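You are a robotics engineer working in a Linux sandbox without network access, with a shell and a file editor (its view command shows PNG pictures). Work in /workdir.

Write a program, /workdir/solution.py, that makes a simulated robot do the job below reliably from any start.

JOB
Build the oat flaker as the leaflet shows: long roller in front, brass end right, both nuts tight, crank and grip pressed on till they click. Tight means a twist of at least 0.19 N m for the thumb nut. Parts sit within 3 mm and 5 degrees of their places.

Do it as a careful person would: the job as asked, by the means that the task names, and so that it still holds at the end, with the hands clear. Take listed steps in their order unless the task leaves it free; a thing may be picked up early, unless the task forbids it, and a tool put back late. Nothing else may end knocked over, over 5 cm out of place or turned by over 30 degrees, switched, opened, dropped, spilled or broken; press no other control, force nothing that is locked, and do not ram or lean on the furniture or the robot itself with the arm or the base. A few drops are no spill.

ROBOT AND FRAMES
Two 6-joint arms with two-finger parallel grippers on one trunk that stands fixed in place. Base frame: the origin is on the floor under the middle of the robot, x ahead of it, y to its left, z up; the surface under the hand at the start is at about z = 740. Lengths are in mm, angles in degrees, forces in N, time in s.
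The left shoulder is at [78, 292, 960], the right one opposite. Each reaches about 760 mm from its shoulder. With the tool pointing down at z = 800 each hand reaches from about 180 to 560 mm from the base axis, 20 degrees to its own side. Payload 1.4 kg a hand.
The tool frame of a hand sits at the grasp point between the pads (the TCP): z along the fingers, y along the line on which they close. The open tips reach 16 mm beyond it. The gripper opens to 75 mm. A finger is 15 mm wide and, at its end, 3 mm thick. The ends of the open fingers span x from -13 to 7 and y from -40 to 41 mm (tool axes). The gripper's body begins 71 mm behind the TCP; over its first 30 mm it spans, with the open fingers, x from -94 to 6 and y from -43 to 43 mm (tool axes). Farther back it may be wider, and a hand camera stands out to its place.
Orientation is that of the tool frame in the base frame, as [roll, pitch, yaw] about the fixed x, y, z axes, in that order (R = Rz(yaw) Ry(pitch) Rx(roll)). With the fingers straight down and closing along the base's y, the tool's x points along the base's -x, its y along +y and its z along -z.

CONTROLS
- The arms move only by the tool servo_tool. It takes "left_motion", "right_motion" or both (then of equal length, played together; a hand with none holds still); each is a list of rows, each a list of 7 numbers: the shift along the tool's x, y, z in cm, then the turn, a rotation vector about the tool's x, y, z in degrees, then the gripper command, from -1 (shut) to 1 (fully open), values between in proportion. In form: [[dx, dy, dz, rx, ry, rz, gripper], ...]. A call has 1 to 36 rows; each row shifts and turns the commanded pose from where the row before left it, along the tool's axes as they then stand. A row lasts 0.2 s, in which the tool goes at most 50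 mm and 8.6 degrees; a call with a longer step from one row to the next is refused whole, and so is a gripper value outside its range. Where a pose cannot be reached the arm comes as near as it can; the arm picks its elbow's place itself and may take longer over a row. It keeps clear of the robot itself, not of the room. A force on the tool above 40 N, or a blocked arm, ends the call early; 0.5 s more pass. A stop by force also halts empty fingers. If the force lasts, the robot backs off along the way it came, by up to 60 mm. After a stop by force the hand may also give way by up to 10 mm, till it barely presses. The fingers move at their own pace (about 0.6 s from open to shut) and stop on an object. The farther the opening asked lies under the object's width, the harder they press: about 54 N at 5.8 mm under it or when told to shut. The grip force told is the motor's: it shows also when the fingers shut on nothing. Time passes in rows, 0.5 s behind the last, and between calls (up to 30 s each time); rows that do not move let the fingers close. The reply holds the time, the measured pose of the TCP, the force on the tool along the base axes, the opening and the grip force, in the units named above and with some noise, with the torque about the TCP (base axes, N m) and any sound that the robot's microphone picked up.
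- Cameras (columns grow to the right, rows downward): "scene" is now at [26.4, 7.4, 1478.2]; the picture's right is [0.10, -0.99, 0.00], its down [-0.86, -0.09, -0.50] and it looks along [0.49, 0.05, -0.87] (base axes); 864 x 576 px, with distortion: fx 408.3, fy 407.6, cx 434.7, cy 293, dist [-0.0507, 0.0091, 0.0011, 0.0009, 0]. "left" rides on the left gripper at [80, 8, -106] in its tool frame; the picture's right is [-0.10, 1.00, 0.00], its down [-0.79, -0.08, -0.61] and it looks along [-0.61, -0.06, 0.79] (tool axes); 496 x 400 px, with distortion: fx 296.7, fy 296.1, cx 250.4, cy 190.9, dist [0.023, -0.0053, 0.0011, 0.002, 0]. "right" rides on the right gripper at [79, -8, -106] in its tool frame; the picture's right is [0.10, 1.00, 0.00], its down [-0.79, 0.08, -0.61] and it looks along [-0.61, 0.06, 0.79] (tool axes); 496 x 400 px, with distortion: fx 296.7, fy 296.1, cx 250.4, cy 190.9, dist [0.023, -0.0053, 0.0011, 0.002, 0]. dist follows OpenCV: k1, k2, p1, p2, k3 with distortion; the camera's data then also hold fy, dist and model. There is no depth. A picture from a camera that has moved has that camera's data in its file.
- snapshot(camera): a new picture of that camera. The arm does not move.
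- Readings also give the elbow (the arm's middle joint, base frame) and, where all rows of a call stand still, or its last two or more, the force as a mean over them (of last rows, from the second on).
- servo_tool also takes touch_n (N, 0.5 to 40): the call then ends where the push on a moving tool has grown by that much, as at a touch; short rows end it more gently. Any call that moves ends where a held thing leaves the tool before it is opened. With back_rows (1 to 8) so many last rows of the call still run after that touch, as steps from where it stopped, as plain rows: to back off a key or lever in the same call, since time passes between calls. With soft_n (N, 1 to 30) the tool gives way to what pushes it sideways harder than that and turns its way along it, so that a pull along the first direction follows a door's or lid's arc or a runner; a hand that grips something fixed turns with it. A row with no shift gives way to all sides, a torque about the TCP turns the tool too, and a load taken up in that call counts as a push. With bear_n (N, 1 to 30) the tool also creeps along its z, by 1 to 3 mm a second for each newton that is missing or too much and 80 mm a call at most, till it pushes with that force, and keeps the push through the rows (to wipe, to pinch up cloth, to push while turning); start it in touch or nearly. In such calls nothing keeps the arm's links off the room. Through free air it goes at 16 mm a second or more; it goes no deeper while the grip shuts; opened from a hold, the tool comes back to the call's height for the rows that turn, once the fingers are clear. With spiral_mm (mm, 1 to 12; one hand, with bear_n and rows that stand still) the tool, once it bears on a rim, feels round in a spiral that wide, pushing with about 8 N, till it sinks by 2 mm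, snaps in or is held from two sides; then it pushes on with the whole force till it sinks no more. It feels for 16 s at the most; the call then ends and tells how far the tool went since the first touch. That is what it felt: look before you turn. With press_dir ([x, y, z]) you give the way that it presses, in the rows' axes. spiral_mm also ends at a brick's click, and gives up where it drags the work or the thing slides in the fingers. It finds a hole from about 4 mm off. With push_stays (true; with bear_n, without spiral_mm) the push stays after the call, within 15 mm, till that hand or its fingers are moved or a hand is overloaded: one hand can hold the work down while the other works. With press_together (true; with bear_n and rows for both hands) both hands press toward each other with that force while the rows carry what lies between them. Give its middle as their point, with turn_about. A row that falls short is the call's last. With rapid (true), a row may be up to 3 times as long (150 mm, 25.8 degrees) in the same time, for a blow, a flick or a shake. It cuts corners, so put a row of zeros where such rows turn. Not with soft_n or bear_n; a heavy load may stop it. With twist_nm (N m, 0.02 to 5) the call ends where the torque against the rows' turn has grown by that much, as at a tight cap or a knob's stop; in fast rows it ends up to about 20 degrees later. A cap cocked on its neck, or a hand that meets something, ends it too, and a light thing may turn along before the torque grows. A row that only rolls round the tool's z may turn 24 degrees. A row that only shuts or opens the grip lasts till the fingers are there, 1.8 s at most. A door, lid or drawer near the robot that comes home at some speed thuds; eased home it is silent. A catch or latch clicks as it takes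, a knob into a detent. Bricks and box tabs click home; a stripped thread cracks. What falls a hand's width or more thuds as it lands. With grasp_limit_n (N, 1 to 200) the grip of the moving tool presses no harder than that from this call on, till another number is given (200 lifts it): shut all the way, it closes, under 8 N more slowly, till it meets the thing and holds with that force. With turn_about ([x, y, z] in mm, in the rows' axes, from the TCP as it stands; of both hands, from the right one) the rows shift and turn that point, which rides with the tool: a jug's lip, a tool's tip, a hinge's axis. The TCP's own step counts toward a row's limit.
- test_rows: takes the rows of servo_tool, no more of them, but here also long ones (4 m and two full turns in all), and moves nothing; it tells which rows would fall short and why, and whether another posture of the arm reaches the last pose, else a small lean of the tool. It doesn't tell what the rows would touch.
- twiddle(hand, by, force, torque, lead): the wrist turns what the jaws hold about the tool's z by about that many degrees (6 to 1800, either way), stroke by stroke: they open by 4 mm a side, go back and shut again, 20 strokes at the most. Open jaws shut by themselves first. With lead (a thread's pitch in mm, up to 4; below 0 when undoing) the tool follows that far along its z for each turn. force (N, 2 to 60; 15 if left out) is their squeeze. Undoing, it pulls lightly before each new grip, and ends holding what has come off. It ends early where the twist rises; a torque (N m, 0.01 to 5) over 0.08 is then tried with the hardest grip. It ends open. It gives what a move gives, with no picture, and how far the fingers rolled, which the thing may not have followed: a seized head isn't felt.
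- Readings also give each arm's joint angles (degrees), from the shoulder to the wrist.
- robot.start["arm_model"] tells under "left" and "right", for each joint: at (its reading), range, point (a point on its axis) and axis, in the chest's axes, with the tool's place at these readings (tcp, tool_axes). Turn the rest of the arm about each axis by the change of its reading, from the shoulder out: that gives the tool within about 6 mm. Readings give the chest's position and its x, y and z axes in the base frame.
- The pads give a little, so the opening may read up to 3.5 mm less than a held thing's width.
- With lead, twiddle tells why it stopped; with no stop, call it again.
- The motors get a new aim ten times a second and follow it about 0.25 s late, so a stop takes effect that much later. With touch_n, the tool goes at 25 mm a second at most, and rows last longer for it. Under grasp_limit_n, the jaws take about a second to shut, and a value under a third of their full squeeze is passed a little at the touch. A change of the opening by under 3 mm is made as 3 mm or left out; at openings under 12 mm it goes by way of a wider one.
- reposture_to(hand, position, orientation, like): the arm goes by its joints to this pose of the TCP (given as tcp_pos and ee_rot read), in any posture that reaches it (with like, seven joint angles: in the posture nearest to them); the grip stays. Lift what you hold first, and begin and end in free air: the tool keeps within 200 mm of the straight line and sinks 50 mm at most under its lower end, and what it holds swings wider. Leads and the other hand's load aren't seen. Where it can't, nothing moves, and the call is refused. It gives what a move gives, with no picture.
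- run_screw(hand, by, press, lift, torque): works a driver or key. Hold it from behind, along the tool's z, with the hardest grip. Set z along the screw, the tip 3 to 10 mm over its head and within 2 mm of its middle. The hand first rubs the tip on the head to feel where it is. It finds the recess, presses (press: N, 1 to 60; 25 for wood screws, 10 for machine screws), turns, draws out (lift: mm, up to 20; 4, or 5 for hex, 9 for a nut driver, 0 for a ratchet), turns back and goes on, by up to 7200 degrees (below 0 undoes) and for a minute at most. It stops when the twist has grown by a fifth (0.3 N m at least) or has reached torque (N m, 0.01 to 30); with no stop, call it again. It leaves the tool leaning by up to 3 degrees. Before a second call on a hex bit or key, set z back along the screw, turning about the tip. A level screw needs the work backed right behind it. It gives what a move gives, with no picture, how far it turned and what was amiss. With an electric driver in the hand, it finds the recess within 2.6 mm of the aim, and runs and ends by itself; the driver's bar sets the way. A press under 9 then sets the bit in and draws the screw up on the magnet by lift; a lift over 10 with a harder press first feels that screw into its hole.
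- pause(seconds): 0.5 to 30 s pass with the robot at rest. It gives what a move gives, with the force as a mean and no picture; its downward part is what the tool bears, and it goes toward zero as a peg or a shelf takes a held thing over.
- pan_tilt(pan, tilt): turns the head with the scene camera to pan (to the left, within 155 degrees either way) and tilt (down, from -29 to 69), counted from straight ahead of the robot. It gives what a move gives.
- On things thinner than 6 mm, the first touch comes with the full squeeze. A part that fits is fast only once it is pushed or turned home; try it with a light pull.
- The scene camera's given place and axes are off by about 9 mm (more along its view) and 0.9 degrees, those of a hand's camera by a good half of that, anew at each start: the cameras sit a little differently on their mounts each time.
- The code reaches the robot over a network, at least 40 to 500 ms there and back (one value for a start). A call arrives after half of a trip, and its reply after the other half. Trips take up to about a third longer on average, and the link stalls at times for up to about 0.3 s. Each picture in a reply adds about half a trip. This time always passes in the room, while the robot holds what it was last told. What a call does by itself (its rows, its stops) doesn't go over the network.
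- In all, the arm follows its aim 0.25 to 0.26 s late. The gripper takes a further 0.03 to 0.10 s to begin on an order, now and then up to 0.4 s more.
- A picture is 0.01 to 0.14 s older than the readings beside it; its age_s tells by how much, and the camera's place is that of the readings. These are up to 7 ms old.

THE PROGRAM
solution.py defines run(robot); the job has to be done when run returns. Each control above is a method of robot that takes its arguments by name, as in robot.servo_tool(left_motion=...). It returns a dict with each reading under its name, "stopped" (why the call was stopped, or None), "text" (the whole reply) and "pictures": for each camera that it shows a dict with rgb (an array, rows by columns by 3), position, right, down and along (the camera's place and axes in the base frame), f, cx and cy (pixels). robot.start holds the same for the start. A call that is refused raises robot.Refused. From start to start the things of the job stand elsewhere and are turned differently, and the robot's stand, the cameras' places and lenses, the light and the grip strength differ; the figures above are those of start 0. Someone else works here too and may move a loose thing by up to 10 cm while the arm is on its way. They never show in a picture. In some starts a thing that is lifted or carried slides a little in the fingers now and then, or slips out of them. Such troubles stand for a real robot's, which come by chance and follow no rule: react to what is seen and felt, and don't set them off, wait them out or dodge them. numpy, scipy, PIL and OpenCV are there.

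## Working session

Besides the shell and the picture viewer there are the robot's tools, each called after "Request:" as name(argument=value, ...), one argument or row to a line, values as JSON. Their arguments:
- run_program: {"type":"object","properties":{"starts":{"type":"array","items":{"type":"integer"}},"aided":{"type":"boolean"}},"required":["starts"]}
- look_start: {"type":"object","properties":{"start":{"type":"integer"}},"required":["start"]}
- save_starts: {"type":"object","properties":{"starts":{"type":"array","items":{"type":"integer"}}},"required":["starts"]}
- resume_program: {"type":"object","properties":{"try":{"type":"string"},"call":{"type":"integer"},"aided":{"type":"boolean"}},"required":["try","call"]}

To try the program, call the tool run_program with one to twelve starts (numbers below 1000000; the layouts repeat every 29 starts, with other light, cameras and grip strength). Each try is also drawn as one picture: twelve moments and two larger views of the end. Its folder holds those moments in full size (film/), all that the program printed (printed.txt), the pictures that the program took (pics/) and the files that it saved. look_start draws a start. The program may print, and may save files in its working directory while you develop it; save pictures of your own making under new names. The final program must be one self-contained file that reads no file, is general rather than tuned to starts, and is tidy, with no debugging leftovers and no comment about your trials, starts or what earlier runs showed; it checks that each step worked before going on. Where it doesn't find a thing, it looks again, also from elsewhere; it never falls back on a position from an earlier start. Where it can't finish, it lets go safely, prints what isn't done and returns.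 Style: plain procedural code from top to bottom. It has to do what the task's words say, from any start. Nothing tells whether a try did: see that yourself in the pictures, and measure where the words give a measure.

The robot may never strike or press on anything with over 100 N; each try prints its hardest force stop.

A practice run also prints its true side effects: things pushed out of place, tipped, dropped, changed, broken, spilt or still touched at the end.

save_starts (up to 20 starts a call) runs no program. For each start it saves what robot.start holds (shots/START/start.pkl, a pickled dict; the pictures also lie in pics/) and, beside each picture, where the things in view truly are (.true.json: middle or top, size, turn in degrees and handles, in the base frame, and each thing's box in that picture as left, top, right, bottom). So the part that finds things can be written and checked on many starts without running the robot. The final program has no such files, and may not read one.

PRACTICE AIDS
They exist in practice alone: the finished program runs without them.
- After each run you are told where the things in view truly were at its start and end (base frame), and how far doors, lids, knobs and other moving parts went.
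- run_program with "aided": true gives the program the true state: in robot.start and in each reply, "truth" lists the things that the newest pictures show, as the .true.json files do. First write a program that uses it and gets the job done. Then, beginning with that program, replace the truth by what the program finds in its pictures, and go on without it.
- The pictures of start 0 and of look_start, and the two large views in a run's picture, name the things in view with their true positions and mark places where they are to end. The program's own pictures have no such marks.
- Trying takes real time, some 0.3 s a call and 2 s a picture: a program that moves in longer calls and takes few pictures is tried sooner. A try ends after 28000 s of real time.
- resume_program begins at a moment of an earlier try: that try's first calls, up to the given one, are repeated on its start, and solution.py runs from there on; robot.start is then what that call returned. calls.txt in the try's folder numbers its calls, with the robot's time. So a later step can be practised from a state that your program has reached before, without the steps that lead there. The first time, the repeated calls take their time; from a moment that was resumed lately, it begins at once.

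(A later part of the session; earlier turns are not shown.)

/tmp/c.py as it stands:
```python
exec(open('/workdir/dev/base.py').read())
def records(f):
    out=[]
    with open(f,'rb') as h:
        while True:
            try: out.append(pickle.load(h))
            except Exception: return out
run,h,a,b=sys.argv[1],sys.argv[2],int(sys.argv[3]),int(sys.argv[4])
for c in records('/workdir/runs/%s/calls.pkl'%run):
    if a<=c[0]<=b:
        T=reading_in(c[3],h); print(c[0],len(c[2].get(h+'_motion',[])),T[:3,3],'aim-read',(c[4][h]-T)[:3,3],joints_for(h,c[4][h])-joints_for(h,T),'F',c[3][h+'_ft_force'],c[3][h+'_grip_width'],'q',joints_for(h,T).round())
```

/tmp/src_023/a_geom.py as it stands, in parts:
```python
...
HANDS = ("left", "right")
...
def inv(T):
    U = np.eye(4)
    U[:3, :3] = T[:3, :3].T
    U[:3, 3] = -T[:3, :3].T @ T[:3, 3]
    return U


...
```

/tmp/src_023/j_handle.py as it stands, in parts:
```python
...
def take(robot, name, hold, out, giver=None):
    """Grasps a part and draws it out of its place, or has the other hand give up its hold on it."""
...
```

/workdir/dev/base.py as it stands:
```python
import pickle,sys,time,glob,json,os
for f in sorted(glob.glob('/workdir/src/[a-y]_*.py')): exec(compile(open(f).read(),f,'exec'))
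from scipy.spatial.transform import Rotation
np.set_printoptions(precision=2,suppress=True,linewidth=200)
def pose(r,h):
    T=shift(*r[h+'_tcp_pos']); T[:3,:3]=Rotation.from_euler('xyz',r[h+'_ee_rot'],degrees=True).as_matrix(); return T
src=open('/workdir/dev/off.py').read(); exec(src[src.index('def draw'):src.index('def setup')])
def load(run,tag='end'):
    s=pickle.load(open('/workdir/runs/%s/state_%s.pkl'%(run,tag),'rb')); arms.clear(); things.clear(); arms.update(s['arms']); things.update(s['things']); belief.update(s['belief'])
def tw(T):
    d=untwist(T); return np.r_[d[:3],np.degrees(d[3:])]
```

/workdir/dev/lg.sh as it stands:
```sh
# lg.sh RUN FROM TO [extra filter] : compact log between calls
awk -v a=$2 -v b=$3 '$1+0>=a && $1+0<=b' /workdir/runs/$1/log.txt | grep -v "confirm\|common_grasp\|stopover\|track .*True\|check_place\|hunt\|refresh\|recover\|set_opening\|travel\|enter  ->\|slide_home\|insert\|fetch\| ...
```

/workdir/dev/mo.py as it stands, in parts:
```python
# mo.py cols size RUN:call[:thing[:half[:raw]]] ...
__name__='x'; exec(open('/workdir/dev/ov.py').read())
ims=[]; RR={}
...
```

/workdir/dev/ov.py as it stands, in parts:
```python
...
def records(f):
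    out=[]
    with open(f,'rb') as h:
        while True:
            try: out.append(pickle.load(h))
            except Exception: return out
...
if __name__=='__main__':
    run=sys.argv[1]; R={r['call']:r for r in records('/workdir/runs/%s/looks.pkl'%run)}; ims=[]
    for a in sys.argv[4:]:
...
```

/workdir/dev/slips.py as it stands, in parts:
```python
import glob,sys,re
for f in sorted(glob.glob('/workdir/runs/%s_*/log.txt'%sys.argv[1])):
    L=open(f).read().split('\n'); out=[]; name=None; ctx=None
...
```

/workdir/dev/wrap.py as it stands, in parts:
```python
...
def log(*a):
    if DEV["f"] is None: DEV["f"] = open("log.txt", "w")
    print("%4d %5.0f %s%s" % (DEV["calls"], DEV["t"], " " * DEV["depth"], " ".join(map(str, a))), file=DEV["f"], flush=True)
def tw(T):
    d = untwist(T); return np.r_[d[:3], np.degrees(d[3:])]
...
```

View /tmp/m.png

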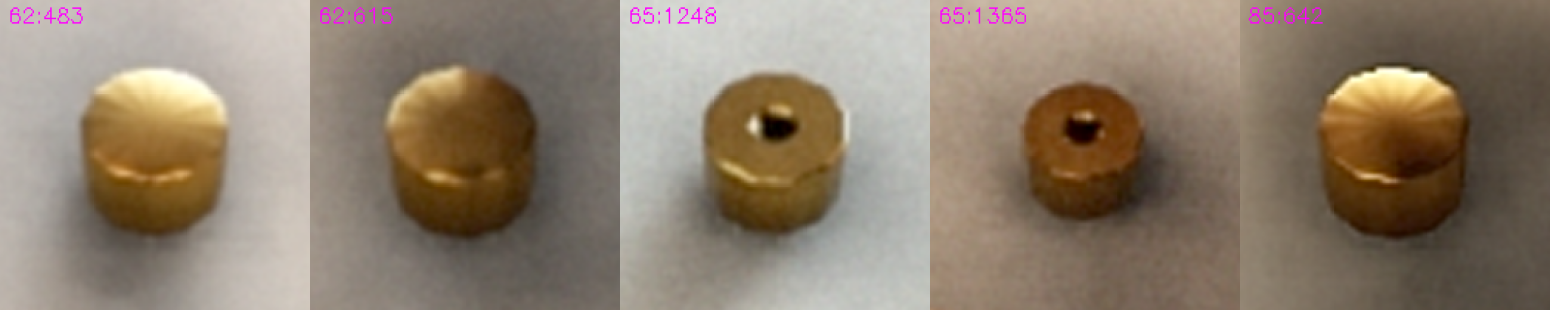

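```bash
cd /workdir && export OMP_NUM_THREADS=1 OPENBLAS_NUM_THREADS=1; for a in "61 772 792" "61 812 827" "61 850 875" "82 700 716"; do set -- $a; echo == $a; awk -v a=$2 -v b=$3 '$1>=a && $1<=b' runs/023_start$1/log.txt | grep -E "take|track (crank|long)|lead|line_up +->|SWING|CALL" | sed 's/  */ /g; s/<crank>//' | cut -c1-140 | tail -14; done; python3 - <<'EOF'
import pickle
for s in (61,82):
    f=open('/workdir/runs/023_start%d/looks.pkl'%s,'rb'); L=[]
    while True:
        try: r=pickle.load(f); L.append((r['call'],r['rides'][0]))
        except EOFError: break
    print([x for x in L if (772<x[0]<875 if s==61 else 695<x[0]<722)])
EOF
```

```text
== 61 772 792
 774 2065 take crank [right g267 open26 cost0.3 way[ 3. -9. 44.]] [ 0. 0. 25.]
 776 2069 track crank True m0.63/q0.64/L410/s1 m0.64/q0.65/L410/s0 moved [ 0.3 0. 0.3 -0. 0.1 0. ]
 778 2074 track crank True m0.63/q0.64/L435/s2 m0.63/q0.63/L435/s1 moved [-0.1 0.3 -0.3 -0. -0.1 0. ]
 782 2081 track crank True m0.65/q0.65/L313/s1 m0.66/q0.67/L314/s1 moved [ 0.1 0.5 0.5 -0.3 0.1 0.4]
 784 2087 track crank True m0.68/q0.68/L301/s0 m0.69/q0.69/L306/s0 moved [-0.1 0.2 -0.1 -0.1 -0. -0.1]
 784 2087 track long True m0.69/q0.69/L266/s1 m0.70/q0.70/L266/s0 moved [ 0. -0. -0. 0. 0. -0.]
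 787 2094 track crank True m0.62/q0.62/L305/s0 m0.63/q0.64/L301/s0 moved [-0.1 0. -0.1 -0. 0. -0.1]
 787 2094 track long True m0.62/q0.65/L264/s1 m0.65/q0.68/L259/s0 moved [-0.1 -0. -0. 0. 0. 0. ]
 787 2094 line_up -> off [15.8 0.2 0.2] rot [-0.2 0. -0.1] F [1. 0. 0.] 
 788 2098 lead  15..7 -> off [10.5 0.7 2.1] rot [ 0.1 -0.4 -0.2] F [-1. -1. -1.] 
 789 2103 lead  10*20 3.5 1.8 0.0 2 -> off [-1.9 -0.5 1.5] rot [0.1 2.3 0.2] F [ 6. 3. -1.] 
 792 2108 CALL servo_tool {} | right joints allow a turn about the tool's z of: [90.0, -150.0] heard: thud
== 61 812 827
 812 2150 track crank True m0.60/q0.62/L407/s5 m0.58/q0.60/L411/s7 moved [ 0.3 -0. -1.3 0.4 -0.1 -0.3]
 814 2159 track crank True m0.60/q0.72/L419/s5 m0.59/q0.71/L414/s5 moved [ 0.1 -1. -0.4 -0. -1.3 1.8]
 814 2159 track long False m0.00/q0.00/L0/s0 m0.00/q0.00/L0/s0 moved [ 0. 0. -0. 0. -0. -0.]
 817 2166 track crank True m0.61/q0.73/L419/s1 m0.61/q0.73/L419/s1 moved [ 0. -0. -0. -0. -0.2 0.4]
 817 2166 track long False m0.00/q0.00/L0/s0 m0.00/q0.00/L0/s0 moved [-0. -0. -0. 0. 0. -0.]
 819 2170 track crank True m0.61/q0.73/L419/s0 m0.61/q0.73/L420/s0 moved [-0. -0.1 -0. 0.1 -0.1 0.2]
 819 2170 track long False m0.00/q0.00/L0/s0 m0.00/q0.00/L0/s0 moved [ 0. 0. 0. -0. -0. 0.]
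 821 2174 track crank True m0.61/q0.74/L419/s0 m0.61/q0.74/L419/s0 moved [ 0.1 0. -0. -0. -0.1 0.1]
 821 2174 track long False m0.00/q0.00/L0/s0 m0.00/q0.00/L0/s0 moved [ 0. 0. 0. 0. 0. -0.]
 823 2178 track crank True m0.62/q0.74/L419/s0 m0.62/q0.74/L419/s0 moved [-0. -0. 0. 0. -0. 0.1]
 823 2178 track long False m0.00/q0.00/L0/s0 m0.00/q0.00/L0/s0 moved [-0. -0. -0. -0. -0. -0.]
 823 2178 line_up -> off [17.2 -1.5 -0. ] rot [ 0.1 -0. 0.5] F [-1. 1. -0.] (3s)
 824 2182 lead  16..7 -> off [ 7.3 -0.5 0.2] rot [-0. -0.1 0.2] F [-1. -1. -1.] 
 825 2186 lead  6..-2 -> off [-0.7 0.3 -0.4] rot [-0.3 0.1 -0.2] F [-1. -2. 1.] 
== 61 850 875
 852 2252 track crank True m0.71/q0.71/L308/s0 m0.71/q0.71/L308/s0 moved [ 0.1 -0. 0.1 -0.1 0. -0. ]
 852 2252 track long True m0.48/q0.72/L173/s0 m0.48/q0.73/L173/s0 moved [-0. -0. 0. 0. -0. -0.]
 854 2256 track crank True m0.70/q0.70/L303/s0 m0.70/q0.70/L308/s0 moved [ 0. 0. 0. -0. 0. -0.]
 854 2256 track long True m0.54/q0.75/L171/s0 m0.57/q0.79/L165/s0 moved [-0. -0. 0. 0. -0. -0.]
 856 2260 track crank True m0.70/q0.70/L303/s0 m0.70/q0.70/L303/s0 moved [ 0. 0. -0. -0. -0. -0.]
 856 2260 track long True m0.52/q0.74/L158/s0 m0.55/q0.77/L151/s0 moved [ 0. 0. 0. 0. -0. -0.]
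 856 2260 line_up -> off [16.4 -1. -0.4] rot [-0.2 0.1 -0. ] F [ 2. 0. -4.] (2s)
 857 2264 lead  15..7 -> off [8.7 0.9 0.5] rot [0. 0. 0.] F [ 2. -0. -0.] 
 858 2268 lead  8..-2 -> off [0.8 0.9 0.5] rot [-0.2 0.1 -0.1] F [-0. -1. -2.] 
 863 2279 SWING [ 86.4 -18.5 100.5 -1.3 1.1 0.5] on long [89. 0.1 -0. -1.3 1.4 0.7]
== 82 700 716
 702 1845 track crank True m0.70/q0.72/L503/s0 m0.70/q0.72/L502/s0 moved [-0.2 -0.2 -0.3 -0.1 -0.1 0. ]
 704 1850 track crank True m0.79/q0.79/L502/s0 m0.79/q0.79/L502/s0 moved [-0. 0.1 0.1 -0.1 -0. 0. ]
 704 1850 track long True m0.48/q0.52/L355/s3 m0.48/q0.52/L354/s1 moved [-0. -0.1 -0.1 0. 0. 0. ]
 707 1857 track crank True m0.80/q0.80/L503/s0 m0.80/q0.80/L501/s0 moved [-0. 0. 0. 0.1 -0.1 -0. ]
 707 1857 track long True m0.52/q0.55/L332/s2 m0.57/q0.59/L331/s3 moved [ 0.1 0. -0. 0. 0.1 -0. ]
 709 1862 track crank True m0.80/q0.80/L501/s0 m0.80/q0.80/L503/s0 moved [-0. 0. 0. 0.1 -0. -0. ]
 709 1862 track long True m0.53/q0.54/L331/s3 m0.53/q0.57/L331/s2 moved [-0. 0. -0.1 0. 0.1 0. ]
 711 1866 track crank True m0.77/q0.78/L501/s0 m0.78/q0.78/L501/s0 moved [-0. -0. 0. -0. -0. -0.]
 711 1866 track long True m0.56/q0.58/L328/s1 m0.58/q0.62/L350/s4 moved [ 0. 0. -0. 0. 0. 0.]
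 711 1866 line_up -> off [15.4 0. 0.4] rot [0.1 0.1 0.1] F [ 0. 1. -2.] (3s)
 712 1870 lead  14..7 -> off [10.6 0.4 -0.3] rot [ 0.1 -0.8 -0.1] F [ 0. -1. 0.] 
 713 1875 lead  10*20 3.5 1.8 0.0 2 -> off [-0.1 0.5 0.9] rot [0.3 1.8 0.1] F [ 0. -3. 1.] 
 716 1880 CALL servo_tool {} | left joints allow a turn about the tool's z of: [170.0, -70.0] heard: thud
[(774, 'r'), (776, 'r'), (778, 'r'), (782, 'r'), (784, 'r'), (787, 'r'), (794, 'r'), (796, 'r'), (798, 'r'), (800, 's'), (802, 'r'), (804, 'r'), (806, 'r'), (812, 'r'), (814, 'r'), (817, 'r'), (819, 'r'), (821, 'r'), (823, 'r'), (830, 'r'), (832, 'r'), (834, 'r'), (836, 's'), (838, 'r'), (840, 'r'), (843, 'r'), (847, 'r'), (849, 'r'), (852, 'r'), (854, 'r'), (856, 'r'), (863, 'r'), (865, 'l'), (868, 'l'), (872, 'r')]
[(696, 'l'), (698, 'l'), (702, 'l'), (704, 'l'), (707, 'l'), (709, 'l'), (711, 'l'), (718, 'r'), (720, 'r')]
```

```bash
cd /workdir && export OMP_NUM_THREADS=1 OPENBLAS_NUM_THREADS=1; python3 dev/mo.py 3 520 61:787:crank:110 61:823:crank:150 61:856:crank:110 82:711:crank:110 61:814:crank:150:raw 61:794:long:90; python3 /tmp/c.py 023_start61 right 786 792;  python3 /tmp/c.py 023_start82 left 711 716
```

```text
786 11 [424.7 -81.7 849.4] aim-read [-0.53  0.81  2.57] [ 0.05 -0.53  0.27 -0.08 -0.1   0.43] F [1.0, 0.0, 0.1] 9.0 q [30. 37. 71. 61.  5. 27.]
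788 11 [425.1 -76.8 851.5] aim-read [-1.35  4.05  0.55] [ 0.32 -0.2   0.22 -0.38 -0.48  0.58] F [-0.7, -1.4, -1.0] 9.0 q [31. 37. 70. 62.  6. 28.]
789 20 [423.  -64.9 850.7] aim-read [ 3.06 10.35  5.21] [ 0.35 -0.56 -0.08 -1.5  -1.34  0.89] F [6.5, 3.1, -1.1] 9.0 q [32. 37. 70. 60.  4. 28.]
790 3 [423.2 -66.2 850.3] aim-read [-0.59  1.92  3.09] [ 0.11 -0.46  0.06  0.03 -0.32  0.3 ] F [1.6, 0.4, -2.1] 9.0 q [31. 37. 70. 61.  4. 29.]
791 3 [422.9 -65.9 850.2] aim-read [-0.29  1.62  3.19] [ 0.05 -0.45  0.02  0.06 -0.31  0.35] F [1.2, 0.2, -0.2] 25.9 q [32. 37. 70. 60.  4. 28.]
792 6 [412.6 -68.8 892.3] aim-read [-1.38  2.01  4.05] [ 0.26 -0.68  0.16  0.07 -0.04  0.63] F [-0.9, -0.5, -1.6] 25.9 q [32. 33. 68. 68.  4. 29.]
712 11 [416.6 -22.2 856.8] aim-read [ 0.07  3.55 -1.96] [ 0.27  0.22 -0.08  0.54 -0.03  0.32] F [0.3, -0.9, 0.4] 9.0 q [-46.  36.  74.  47. -21. -42.]
713 20 [416.8 -11.9 857.7] aim-read [-3.45 15.   -9.14] [ 0.64  1.06 -0.21  2.71 -0.82  0.97] F [0.3, -2.9, 1.4] 9.0 q [-46.  36.  74.  48. -22. -41.]
714 3 [416.5 -13.  858.4] aim-read [ 0.7   1.09 -2.79] [ 0.22  0.5  -0.29  0.19  0.25  0.23] F [-0.9, 1.1, -0.6] 9.0 q [-46.  36.  74.  48. -22. -41.]
715 3 [416.6 -13.  858.6] aim-read [ 0.6   1.09 -2.99] [ 0.21  0.52 -0.28  0.2   0.2   0.12] F [1.0, -0.3, 0.1] 20.0 q [-46.  36.  74.  48. -22. -41.]
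716 6 [395.5 -13.1 894.5] aim-read [-1.03  0.61  0.86] [-0.06 -0.01 -0.27  0.67 -0.11 -0.29] F [1.0, -1.5, 0.9] 20.0 q [-48.  30.  74.  54. -22. -43.]
```

View /tmp/m.png

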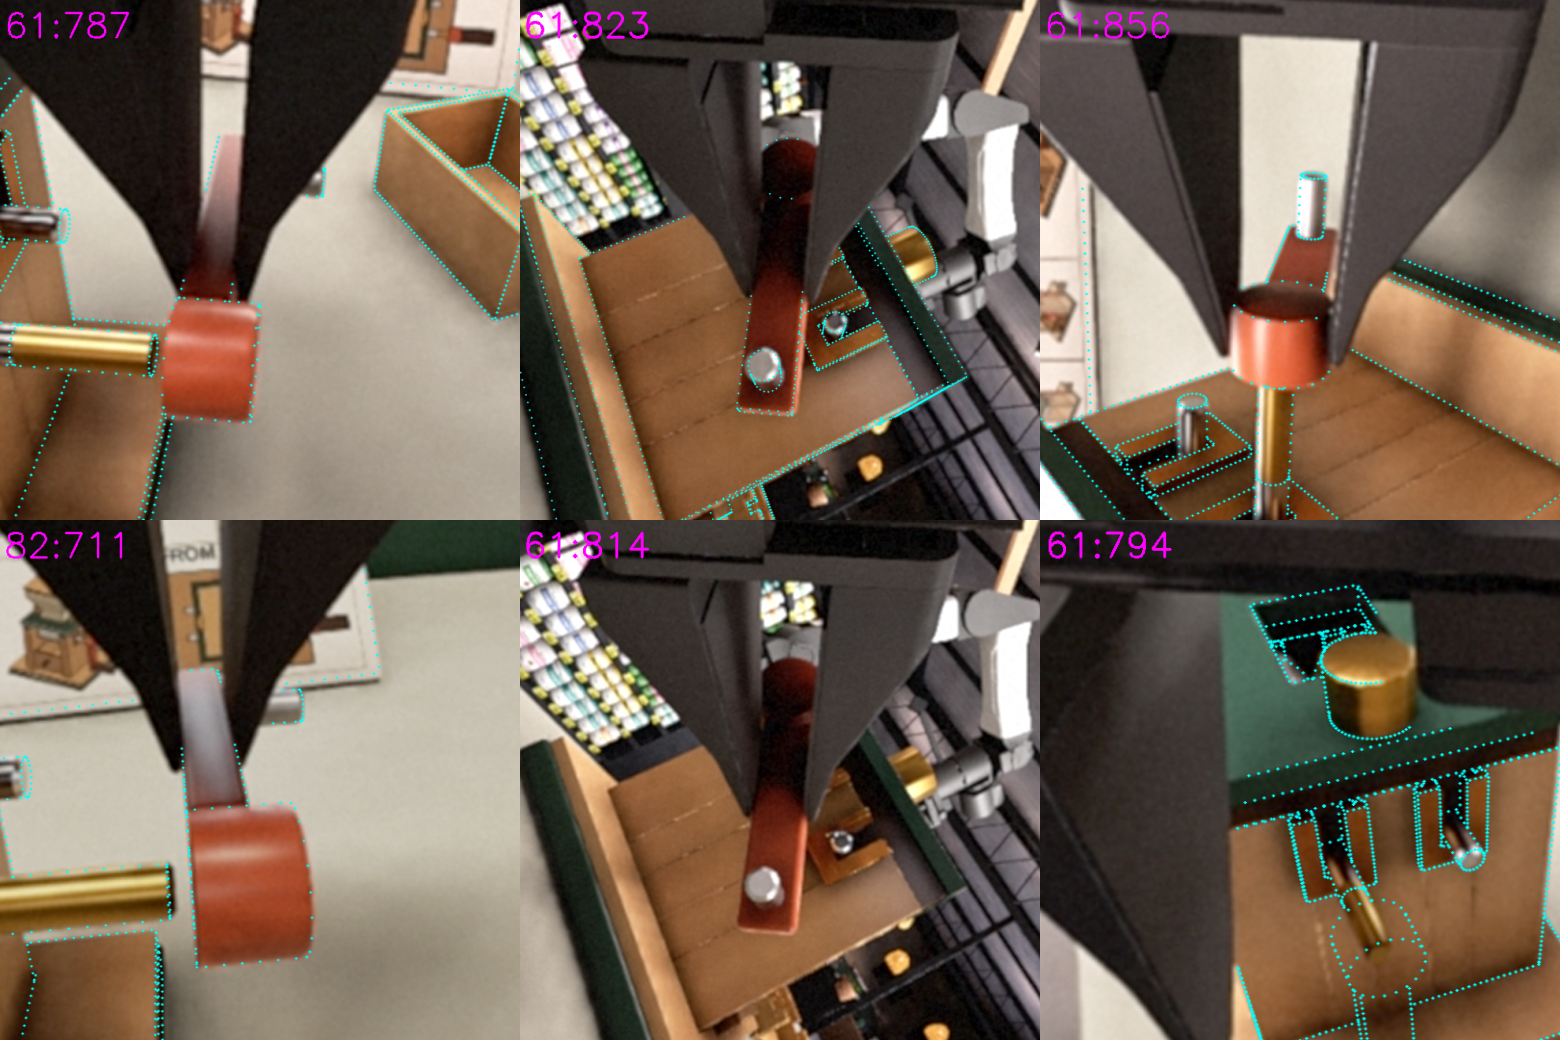

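```bash
cd /workdir && export OMP_NUM_THREADS=1 OPENBLAS_NUM_THREADS=1; cat > dev/cr.py <<'EOF'
__name__='x'; exec(open('/workdir/dev/ov.py').read())
import re
part=sys.argv[1]
for f in sorted(glob.glob('/workdir/runs/%s_*/log.txt'%sys.argv[2])):
    run=f.split('/')[-2]; L=open(f).read().split('\n'); R=None
    for i,l in enumerate(L):
        w=l.split()
        if len(w)>3 and w[2]=='take' and w[3]==part: take=l
        if len(w)>3 and w[2]=='let_go' and w[3]=='<%s>'%part:
            R=R or records('/workdir/runs/%s/looks.pkl'%run); c=int(w[0]); r=[r for r in R if r['call']<=c and part in r['things'] and r['things'][part][2] in HANDS][-1]
            B=r['cam']@r['things']['base'][1]; C=r['cam']@r['things'][part][1]; h=r['things'][part][2]; T=r['tool'][h]
            G=inv(C)@T; ang=tw(inv(B)@C)[3]
            last=[x for x in L[i-14:i] if 'lead' in x][-1]; rel=[x for x in L[i-6:i] if 'off [' in x][-1]
            nxt=[x for x in L[i:i+70] if 'SWING' in x or 'MISHAP' in x][0]; snd=[x.split()[0]+x.split('heard:')[1] for x in L[i-12:i+8] if 'heard:' in x]
            print(run[-7:].replace('start',''),c,h[0],'ang %3.0f'%ang,'at',G[:3,3].round(),'y',G[:3,1].round(1),'z',G[:3,2].round(1),take.split('open')[1][:2],'h',re.sub(' +',' ',rel.split('off')[1])[:18],'F',re.sub(' +',' ',last.split('F')[-1]),snd,'=>',re.sub(' +',' ',nxt[11:])[:27])
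EOF
python3 dev/cr.py crank "02[23]"
```

```text
32 819 r ang  90 at [  5.  12. -22.] y [-1.  0. -0.] z [-0.  -1.  -0.3] 26 h  [-2.7 0.9 2.7] ro F  [-0. -1. -3.]  [] => MISHAP the crank is not to 
32 851 r ang  60 at [17. -0.  8.] y [-0.  1.  0.] z [-0.7  0.  -0.7] 38 h  [-2.8 -0. -0.2] r F  [ 1. 0. -0.]  [] => MISHAP the crank is not to 
32 885 r ang  60 at [19. -0.  6.] y [-0.  1.  0.] z [-0.9  0.  -0.5] 38 h  [-1.9 -1. 0.3] ro F  [-0. -1. 2.]  [] => MISHAP the crank is not to 
32 938 r ang  15 at [20.  0.  9.] y [-0. -1. -0.] z [-0.9  0.  -0.4] 38 h  [-1.6 -0.8 -0. ]  F  [-2. -0. -0.]  [] => MISHAP the crank is not to 
32 966 r ang  90 at [  5.  12. -21.] y [-1.  0. -0.] z [-0.  -1.  -0.3] 26 h  [-1. 0.7 0. ] rot F  [-0. -2. -1.]  [] => MISHAP the crank is not to 
32 1014 l ang  30 at [ 3.  0. -1.] y [-0.  1. -0.] z [ 0. -0. -1.] 38 h  [ 0.4 -2.3 -0.4]  F  [ 0. -1. -1.]  [] => MISHAP the crank is not to 
33 791 r ang  90 at [  5.  11. -22.] y [-1. -0.  0.] z [ 0.  -1.  -0.3] 26 h  [1.9 0.1 0. ] rot F  [-1. -1. 0.]  [] =>  SWING [ 87.4 -19.1 100.1 -
34 790 r ang  90 at [  5.  13. -21.] y [-1. -0.  0.] z [ 0. -1. -0.] 26 h  [ 0.3 -0.3 0.3] r F  [7. 4. 2.]  [] =>  SWING [ 87.5 -18.6 100.3 -
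36 802 r ang  90 at [  5.  13. -21.] y [-1. -0. -0.] z [ 0.  -1.  -0.3] 26 h  [ 1.4 1. -0.1] ro F  [-1. -1. -0.]  [] =>  SWING [ 89.5 -18.9 100.8 2
37 808 r ang  90 at [  5.  12. -21.] y [-1. -0.  0.] z [ 0.  -1.  -0.3] 26 h  [ 1.7 -0.5 0.4] r F  [-1. -2. -0.]  [] =>  SWING [ 87.9 -19.1 100.5 -
42 872 r ang  90 at [  5.  12. -23.] y [-1. -0. -0.] z [ 0.  -1.  -0.3] 26 h  [ 1.1 -0.3 0.2] r F  [-4. -6. -1.]  [] =>  SWING [ 86.2 -17.9 99.5 -0
45 747 r ang  90 at [  5.  12. -23.] y [-1. -0. -0.] z [ 0.  -1.  -0.3] 26 h  [2.9 0.4 0.1] rot F  [-2. -3. -1.]  [] =>  SWING [ 85.9 -18. 99.6 -3.
46 832 r ang  90 at [  5.  11. -21.] y [-1. -0. -0.] z [ 0.  -1.  -0.3] 26 h  [ 1.2 -1.8 1.5] r F  [ 1. -1. 0.]  [] =>  SWING [ 85.8 -18.5 99.8 0.
47 845 r ang  90 at [  5.  13. -20.] y [-1.  0. -0.] z [-0.  -1.  -0.3] 26 h  [-0.5 -0.5 1.2] r F  [-2. -3. -1.]  [] =>  SWING [ 85.6 -18.5 99.9 1.
57 786 r ang  90 at [  5.  12. -21.] y [-1.  0. -0.] z [ 0.  -1.  -0.3] 26 h  [ 2.1 -0.1 0.3] r F  [-1. -1. 0.]  [] =>  SWING [ 86.3 -18.7 100. -4
60 719 r ang  90 at [  5.  12. -22.] y [-1.  0.  0.] z [-0.  -1.  -0.3] 26 h  [ 1.3 -0.5 0.1] r F  [-2. -2. -1.]  [] =>  SWING [ 85.1 -18.2 99.7 2.
61 790 r ang  90 at [  5.  12. -22.] y [-1.  0. -0.] z [-0.  -1.  -0.3] 26 h  [-0.7 -0.4 1.1] r F  [ 6. 3. -1.]  ['792 thud'] => MISHAP the crank is not to 
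61 826 r ang  60 at [ 20.   0. -30.] y [-0. -1.  0.] z [-1.   0.  -0.2] 30 h  [-0.2 0.5 -0.3] r F  [-1. -2. 1.]  [] => MISHAP the crank is not to 
61 859 r ang  45 at [20. -0.  7.] y [-0.  1.  0.] z [-0.9 -0.  -0.5] 38 h  [1.4 1.1 0. ] rot F  [-0. -1. -2.]  [] =>  SWING [ 86.4 -18.5 100.5 -
62 818 r ang  90 at [  5.  13. -22.] y [-1. -0.  0.] z [ 0.  -1.  -0.3] 26 h  [ 2.7 0.3 -0.1] r F  [ 0. -0. -1.]  [] =>  SWING [ 86.2 -17.2 100. -4
65 2433 r ang  90 at [  5.  13. -20.] y [-1. -0. -0.] z [ 0.  -1.  -0.3] 26 h  [ 2.4 -0.8 2. ] r F  [-7. -6. -1.]  [] =>  SWING [ 85.6 -17.2 98.7 -3
66 787 r ang  90 at [  5.  12. -22.] y [-1.  0. -0.] z [-0.  -1.  -0.3] 26 h  [ 2.3 -0.3 -0. ]  F  [ 0. -2. -0.]  [] =>  SWING [ 86.8 -19.2 100.7 1
68 851 r ang  90 at [  5.  13. -19.] y [-1. -0. -0.] z [ 0.  -0.9 -0.5] 26 h  [ 0.9 -0. 0.8] ro F  [-2. -3. -1.]  [] =>  SWING [ 85.7 -18. 99.9 1.6
69 806 r ang  90 at [  5.  11. -20.] y [-1.  0.  0.] z [-0.  -1.  -0.3] 26 h  [ 4.5 -0.3 2.2] r F  [ 2. 0. -0.]  [] =>  SWING [ 86.4 -17.9 99.1 -4
72 893 l ang  90 at [  5.  10. -19.] y [-1. -0. -0.] z [ 0.  -0.9 -0.5] 26 h  [-0.9 0.8 0.1] ro F  [ 0. 1. -1.]  [] =>  SWING [ 86.3 -18.6 100.2 -
73 860 r ang  90 at [  5.  13. -21.] y [-1. -0.  0.] z [ 0.  -1.  -0.3] 26 h  [ 3.2 -0.6 1.2] r F  [ 4. 3. -1.]  [] =>  SWING [ 85.5 -18. 99.3 0.3
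74 794 r ang  90 at [  5.  11. -22.] y [-1. -0. -0.] z [ 0.  -1.  -0.3] 26 h  [ 1.9 -0.3 0.4] r F  [-2. -2. -1.]  [] =>  SWING [ 88.3 -18.7 100. -0
77 793 r ang  90 at [  5.  12. -23.] y [-1. -0. -0.] z [ 0.  -1.  -0.3] 26 h  [ 0.9 -0.7 1.1] r F  [-2. -3. -1.]  [] =>  SWING [ 85.9 -18.9 100.4 -
82 714 l ang  90 at [  5.  14. -37.] y [-1. -0.  0.] z [-0.  -0.9 -0.5] 26 h  [1.1 0.3 1.4] rot F  [ 0. -3. 1.]  ['716 thud'] => MISHAP the crank is not to 
82 769 r ang  60 at [ 18.  -0. -27.] y [-0.  1.  0.] z [-0.9 -0.  -0.5] 30 h  [3. 0.1 0.9] rot  F  [-0. -4. 0.]  [] =>  SWING [ 86.5 -18.4 99. -2.
85 1308 r ang   0 at [18.  0.  6.] y [-0. -1.  0.] z [-0.9  0.  -0.5] 38 h  [-0.5 -1. 0.4] ro F  [ 2. -1. -0.]  [] =>  SWING [ 86.7 -18.9 100.6 -
```

```bash
cd /workdir && export OMP_NUM_THREADS=1 OPENBLAS_NUM_THREADS=1; show(){ echo "== $1"; awk -v a=$2 -v b=$3 '$1>=a && $1<=b' runs/023_start$1/log.txt | grep -E " take |lead|line_up +->|slide_on +->|SWING|CALL|MISHAP|find_among|False" | grep -v "L0/" | sed 's/  */ /g; s/<[a-z]* *[0-9]*>//; s/\[ /[/g; s/([^)]*)//' | cut -c1-120 | head -$4; }; show 66 850 931 26; show 61 905 995 16; show 82 811 841 16
```

```text
== 66
 854 2004 track crank False m0.41/q0.43/L227/s4 m0.47/q0.47/L214/s1 moved [0. 0. 0. 0. 0. 0.]
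 863 2021 line_up -> off [22.1 0.1 -0.1] rot [0. 0.3 -0.1] F [-0. 0. -0.] 
 864 2024 lead  21..13 -> off [17.7 -1.7 -1.3] rot [-0.5 -0.3 0.1] F [-2. -2. 1.] 
 865 2029 lead  17*20 3.5 1.8 0.0 2 -> off [16.2 1.7 1.7] rot [0.2 0.1 -0.3] F [4. -2. -2.] 
 866 2034 lead  15*20 3.5 2.4 0.0 2 -> off [16.6 -0.6 -1. ] rot [-0.5 0. -0.2] F [-2. -5. -0.] 
 868 2035 slide_on -> False off [19. -1.2 -1.1] rot [-0.8 0.4 -0.5] F [-3. -2. 0.] 
 869 2037 lead  21..27 -> off [25.8 1.3 -0.8] rot [-0.2 0.4 -0.6] F [0. 0. -2.] 
 871 2040 line_up -> off [21.3 0.5 0.5] rot [-0. 0.6 -0.4] F [5. 0. -3.] 
 872 2043 lead  20..13 -> off [17.7 -0.8 0.8] rot [-0.4 -0.7 -0. ] F [3. -1. -0.] 
 873 2048 lead  17*20 3.5 1.8 0.0 2 -> off [17.1 2.1 1.1] rot [0.5 0.2 -0.2] F [-3. -4. 0.] 
 874 2052 lead  16*20 3.5 2.4 0.0 2 -> off [17.3 -4.9 0.1] rot [-0.5 -0.4 0.2] F [-3. -4. -0.] 
 876 2053 slide_on -> False off [19. -6.3 -0.1] rot [-1. -0.2 -0.2] F [2. -1. -0.] 
 883 2065 line_up -> off [22.4 -0.6 0.3] rot [-0.2 0. -0.1] F [0. 1. 0.] 
 884 2068 lead  21..13 -> off [16.8 1.7 -0.5] rot [-0.3 -0.6 -0. ] F [1. -2. -0.] 
 885 2073 lead  16*20 3.5 1.8 0.0 2 -> off [16.7 -0.6 -0.4] rot [-0.2 -0.2 -0. ] F [-4. -4. -0.] 
 886 2077 lead  16*20 3.5 2.4 0.0 2 -> off [16.3 2.6 -0.9] rot [0.5 0.1 -0.1] F [-3. -4. 0.] 
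 888 2079 slide_on -> False off [18.7 5.2 -0.5] rot [3. 0.4 -0. ] F [1. -1. -0.] 
 891 2083 line_up -> off [22.2 -0.2 -0.2] rot [-0.2 0.3 -0.1] F [-1. -0. -0.] 
 892 2087 lead  21..13 -> off [17.1 0.8 -0.3] rot [-0.4 -0.4 -0.2] F [3. -1. 0.] 
 893 2091 lead  16*20 3.5 1.8 0.0 2 -> off [16.6 1.2 -0.7] rot [0.3 -0.2 0.1] F [-7. -5. 3.] 
 894 2096 lead  16*20 3.5 2.4 0.0 2 -> off [16.3 -1.9 -1.8] rot [0.5 -0.5 0.6] F [-2. -3. -2.] 
 896 2097 slide_on -> False off [19.1 2.9 -1.9] rot [4.2 -0.7 0.7] F [-1. -1. 1.] 
 897 2099 lead  21..27 -> off [25.3 1.2 -0.6] rot [0.3 0. 0.1] F [4. -0. -2.] 
 901 2106 line_up -> off [22. -0.8 0.5] rot [-0.2 0.1 -0. ] F [-2. -1. 1.] 
 902 2109 lead  21..13 -> off [17.4 -0.3 -0.9] rot [-0.1 -0.7 0.3] F [-2. -2. -1.] 
 903 2114 lead  16*20 3.5 1.8 0.0 2 -> off [16.1 -0.4 -0.9] rot [0.4 -0. 0.1] F [2. -4. -1.] 
== 61
 917 2407 line_up -> off [22.4 0.1 -0.8] rot [-0.1 -0.2 -0.2] F [0. 1. -0.] 
 918 2411 lead  21..13 -> off [16.4 0.6 -0.9] rot [-0.2 -0.3 -0.6] F [-0. -2. 0.] 
 919 2416 lead  15*20 3.5 1.8 0.0 2 -> off [15.9 0.1 -0.6] rot [0. -0.1 -0.1] F [-1. -4. -1.] 
 920 2421 lead  15*20 3.5 2.4 0.0 2 -> off [16.2 -2.7 -2.2] rot [-0.9 -0.6 -0.1] F [1. -5. 1.] 
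 922 2422 slide_on -> False off [19.2 -1.8 -3.2] rot [-0.8 -0.8 -0.8] F [-0. -1. 1.] 
 923 2425 lead  21..27 -> off [26.7 -0.3 -2.3] rot [-0.1 -0.4 -0.1] F [-2. -0. 2.] 
 927 2432 line_up -> off [23.3 0.9 0.5] rot [0. -0.1 -0.2] F [1. -0. -0.] 
 928 2436 lead  22..13 -> off [17. 0.7 -1.3] rot [-0.3 -0.2 -0.6] F [0. -3. -0.] 
 929 2441 lead  16*20 3.5 1.8 0.0 2 -> off [16.7 -1.9 -1.4] rot [-0.5 -0.4 -0.1] F [-1. -4. -1.] 
 930 2446 lead  16*20 3.5 2.4 0.0 2 -> off [16.6 -0.9 0.2] rot [0.1 -0. -0.1] F [2. -2. -1.] 
 932 2447 slide_on -> False off [19.1 -1. -0.5] rot [-0.2 -0.3 -0.5] F [-0. 0. 2.] 
 933 2450 lead  21..27 -> off [27.5 -0.1 0.4] rot [0.1 -0.3 -0. ] F [-2. 0. 0.] 
 935 2453 line_up -> off [22.6 0. 0.4] rot [0.2 0. -0.1] F [-2. -0. -2.] 
 936 2457 lead  21..13 -> off [17. 0.8 -1. ] rot [-0.2 -0.1 -0.4] F [5. -3. -2.] 
 937 2462 lead  16*20 3.5 1.8 0.0 2 -> off [16.6 1.1 -1.8] rot [0.1 -0.3 -0.1] F [2. -4. -3.] 
 938 2467 lead  16*20 3.5 2.4 0.0 2 -> off [16.7 -0.9 -0.4] rot [-0.1 -0. -0.1] F [-0. -4. 0.] 
== 82
 815 2132 take grip [right g407 open37 cost1.2 way[-27. 16. 32.]] [0. 0. 25.]
 830 2164 line_up -> off [21.8 0.2 0. ] rot [-0. 0.1 0. ] F [-1. -1. 0.] 
 831 2168 lead  21..13 -> off [13.1 -0.5 -0.5] rot [-0.3 0.2 0. ] F [-4. -0. 0.] 
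 832 2171 lead  11..-2 -> off [8.1 3.1 -3.1] rot [-0.4 -1.1 -1.2] F [0. -4. 2.] 
 833 2175 lead  7*16 3.5 1.8 1.2 1 -> off [8. 0.8 -2.8] rot [-0.3 -0. -0.3] F [1. -4. -2.] 
 834 2179 lead  7*16 5.0 1.8 2.4 1 -> off [7.8 0.5 -0.6] rot [0.1 0.1 0. ] F [-6. -4. -1.] 
 836 2180 slide_on -> True off [11.4 3.1 -2.5] rot [0.5 -0.6 -0.4] F [2. 0. -0.] 
 840 2187 find_among crank long  2..0 -> True 
 840 2187 SWING [83.9 -18.4 99.6 -1.7 0.3 -0.3] on long [89.3 0. 0. -1.8 -0.1 -0.1]
 840 2187 find_among grip crank  2..0 -> False 
 840 2187 MISHAP the grip is not to be seen on its pin
```

```bash
cd /workdir && export OMP_NUM_THREADS=1 OPENBLAS_NUM_THREADS=1; show(){ echo "== $1"; awk -v a=$2 -v b=$3 '$1>=a && $1<=b' runs/023_start$1/log.txt | grep -E " take |lead|line_up +->|slide_on +->|SWING|CALL|MISHAP|find_among|False" | grep -v "L0/" | sed 's/  */ /g; s/<[a-z]* *[0-9]*>//; s/\[ /[/g; s/([^)]*)//' | cut -c1-120 | head -$4; }; show 72 115 146 14; show 72 220 275 26; show 73 262 346 16; show 77 270 300 14; cat runs/023_start72/printed.txt
```

```text
== 72
 115 313 line_up -> off [0.9 0.1 139.4] rot [0.1 -0.1 0. ] F [1. -1. -1.] 
 116 317 lead  138..131 -> off [-1.5 -0.5 131.3] rot [0. -0.2 -0.1] F [4. -3. 0.] 
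 117 320 lead  129..107 -> off [-0.5 0.6 107.7] rot [0.1 -0.1 0. ] F [1. -1. -0.] 
 118 323 lead  105..84 -> off [-0.9 0.4 83.6] rot [-0.1 0.1 -0. ] F [1. -1. -1.] 
 119 326 lead  81..60 -> off [-0.9 0.3 59. ] rot [-0.2 0.1 -0. ] F [1. -1. -1.] 
 120 329 lead  56..35 -> off [-0.9 0.7 34.9] rot [-0.1 -0.1 -0.2] F [-1. 0. -1.] 
 121 333 lead  32..11 -> off [-1.5 0.2 9.7] rot [-0.4 -0. -0.1] F [0. 0. -1.] 
 122 336 lead  9..0 -> off [-1.4 0.6 5.7] rot [-0.2 -0.1 -0.1] F [-3. 1. 3.] 
 123 340 lead  5*20 3.5 1.8 0.0 2 -> off [-2.2 -1.5 0.3] rot [-0.9 0. 0.1] F [1. -1. -0.] 
 124 342 slide_on -> True off [-2.1 -0.7 0.5] rot [-0.9 0.1 -0. ] F [-6. 4. -1.] 
 127 346 find_among cheek 1 base  1..0 -> True 
 129 352 take cheek 2 [left g591 open34 cost0.3 way[-22. -4. 39.]] [0. 0. 25.]
 144 390 MISHAP the left hand met something
== 72
 235 617 line_up -> off [0.9 -0.7 34.5] rot [0. -0. 0.] F [-0. 1. -2.] 
 236 621 lead  33..25 -> off [-0.4 1.5 26.1] rot [0.1 -0.1 0.1] F [2. -4. 0.] 
 237 624 lead  23..2 -> off [-0.7 1.5 22.6] rot [1.6 0.3 0.2] F [-7. 3. 11.] 
 238 628 lead  22*16 3.5 1.8 1.2 1 -> off [-0.5 -0.3 22.8] rot [0.3 0.1 0. ] F [-2. 3. 2.] 
 239 632 lead  22*16 5.0 1.8 2.4 1 -> off [-0.3 -0.8 22.5] rot [-0.4 0.2 0.1] F [3. -3. 4.] 
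 241 633 slide_on -> True off [0.2 -0.9 23.8] rot [-0. -0. 0.1] F [-4. 4. -2.] 
 244 639 find_among bearing 1 cheek 2  1..0 -> True 
 246 642 find_among bearing 1 cheek 2  1..0 -> False 
 249 652 find_among bearing 1 cheek 2  1..0 -> False 
 252 661 find_among bearing 1 cheek 2  1..0 -> True 
 252 661 MISHAP the bearing 1 does not sit in its place
 254 666 take bearing 1 [left g351 open41 cost0.3 way[-23. 1. 39.]] [0. -0. 28.]
 271 703 line_up -> off [0.8 -0.7 34.4] rot [0.2 -0.2 -0.1] F [-1. 2. -2.] 
 272 707 lead  33..25 -> off [2. 0.8 29.7] rot [0.4 -0.4 -0.1] F [-0. 1. -1.] 
 273 712 lead  29*20 3.5 1.8 0.0 2 -> off [0.4 -3.6 26.8] rot [-0.6 0.3 -0.1] F [1. -2. 1.] 
 274 715 lead  24..3 -> off [-0.1 -0.1 25.9] rot [1.9 0.6 -0.4] F [-10. 4. 13.] 
 275 718 lead  25*16 3.5 1.8 1.2 1 -> off [-0.7 -2.4 26.4] rot [-0.4 0.5 -0.6] F [-2. -2. 6.] 
== 73
 278 663 line_up -> off [0.4 0.4 33.3] rot [0.2 -0.1 0. ] F [1. -1. -1.] 
 279 666 lead  32..25 -> off [-1.4 -2.7 30.7] rot [-0.8 0.4 0.1] F [-0. 0. 1.] 
 280 671 lead  30*20 3.5 1.8 0.0 2 -> off [0.5 -0.1 30.3] rot [0.1 0.1 0.4] F [-0. -1. 2.] 
 281 676 lead  29*20 3.5 2.4 0.0 2 -> off [-0.1 0.1 30.1] rot [0.3 0. 0. ] F [-2. 1. 6.] 
 283 677 slide_on -> False off [-0.3 0.9 29.7] rot [0.3 -0.1 -0.3] F [-1. 2. -0.] 
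 284 679 lead  32..38 -> off [1.2 1.3 35.9] rot [0.1 -0.2 0. ] F [-0. 2. -2.] 
 286 682 line_up -> off [-0.1 0.7 31.5] rot [0.2 -0.1 -0.1] F [0. -1. 0.] 
 287 685 lead  30..25 -> off [-1.3 -1.7 30.6] rot [-0.7 0.5 0.1] F [-1. 2. 2.] 
 288 690 lead  30*20 3.5 1.8 0.0 2 -> off [-0.5 -0.5 30.3] rot [-0.1 0.2 0.1] F [1. -2. 2.] 
 289 694 lead  29*20 3.5 2.4 0.0 2 -> off [1.6 -2.2 30.7] rot [-0.3 -0.3 0.7] F [2. -2. 1.] 
 291 696 slide_on -> False off [0.7 -1.2 30.1] rot [-0.3 -0.1 0.7] F [2. -3. -1.] 
 292 698 lead  32..38 -> off [1.1 1.6 36.6] rot [0. -0.2 0. ] F [-3. 4. -2.] 
 296 704 line_up -> off [-0.2 -0.8 33.5] rot [-0. 0.1 -0.1] F [-0. 0. -0.] 
 297 708 lead  32..25 -> off [-2.4 -2.3 30.6] rot [-0.6 0.6 -0.1] F [-2. 3. 1.] 
 298 712 lead  30*20 3.5 1.8 0.0 2 -> off [-0.4 0.3 30.1] rot [-0. 0. -0.1] F [0. -2. 2.] 
 299 717 lead  29*20 3.5 2.4 0.0 2 -> off [0.6 0.5 30.2] rot [0.4 -0.2 -0. ] F [-1. -2. 5.] 
== 77
 282 706 line_up -> off [0. -0.3 32.8] rot [-0.3 -0.2 0.2] F [-0. 0. -1.] 
 283 709 lead  32..25 -> off [0.1 -0.3 25.8] rot [0. -0.2 0.1] F [1. 2. 1.] 
 284 712 lead  23..2 -> off [-0.1 0.8 23.5] rot [1.5 -0. 0.2] F [-5. -3. 8.] 
 285 716 lead  23*16 3.5 1.8 1.2 1 -> off [1.1 -0.3 23.8] rot [-0.1 -0.1 0.4] F [0. 3. 4.] 
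 286 720 lead  23*16 5.0 1.8 2.4 1 -> off [-0.4 -2.3 22.6] rot [0.1 -0.2 0.5] F [-2. -5. 4.] 
 288 721 slide_on -> True off [0.2 -0.4 23.6] rot [0.3 -0.1 0.2] F [-1. -2. 0.] 
 291 725 find_among bearing 4 cheek 2  1..0 -> True 
 293 730 find_among bearing 4 cheek 2  1..0 -> False 
 296 738 find_among bearing 4 cheek 2  1..0 -> False 
 299 748 find_among bearing 4 cheek 2  1..0 -> True 
 299 748 MISHAP the bearing 4 does not sit in its place
cheek: the left hand met something
cheek: the left hand met something
bearing: the bearing 1 does not sit in its place
bearing: the bearing 1 would not go in
done
last step done 18 calls 1146 real 5528 cpu 240 sim 2978
```

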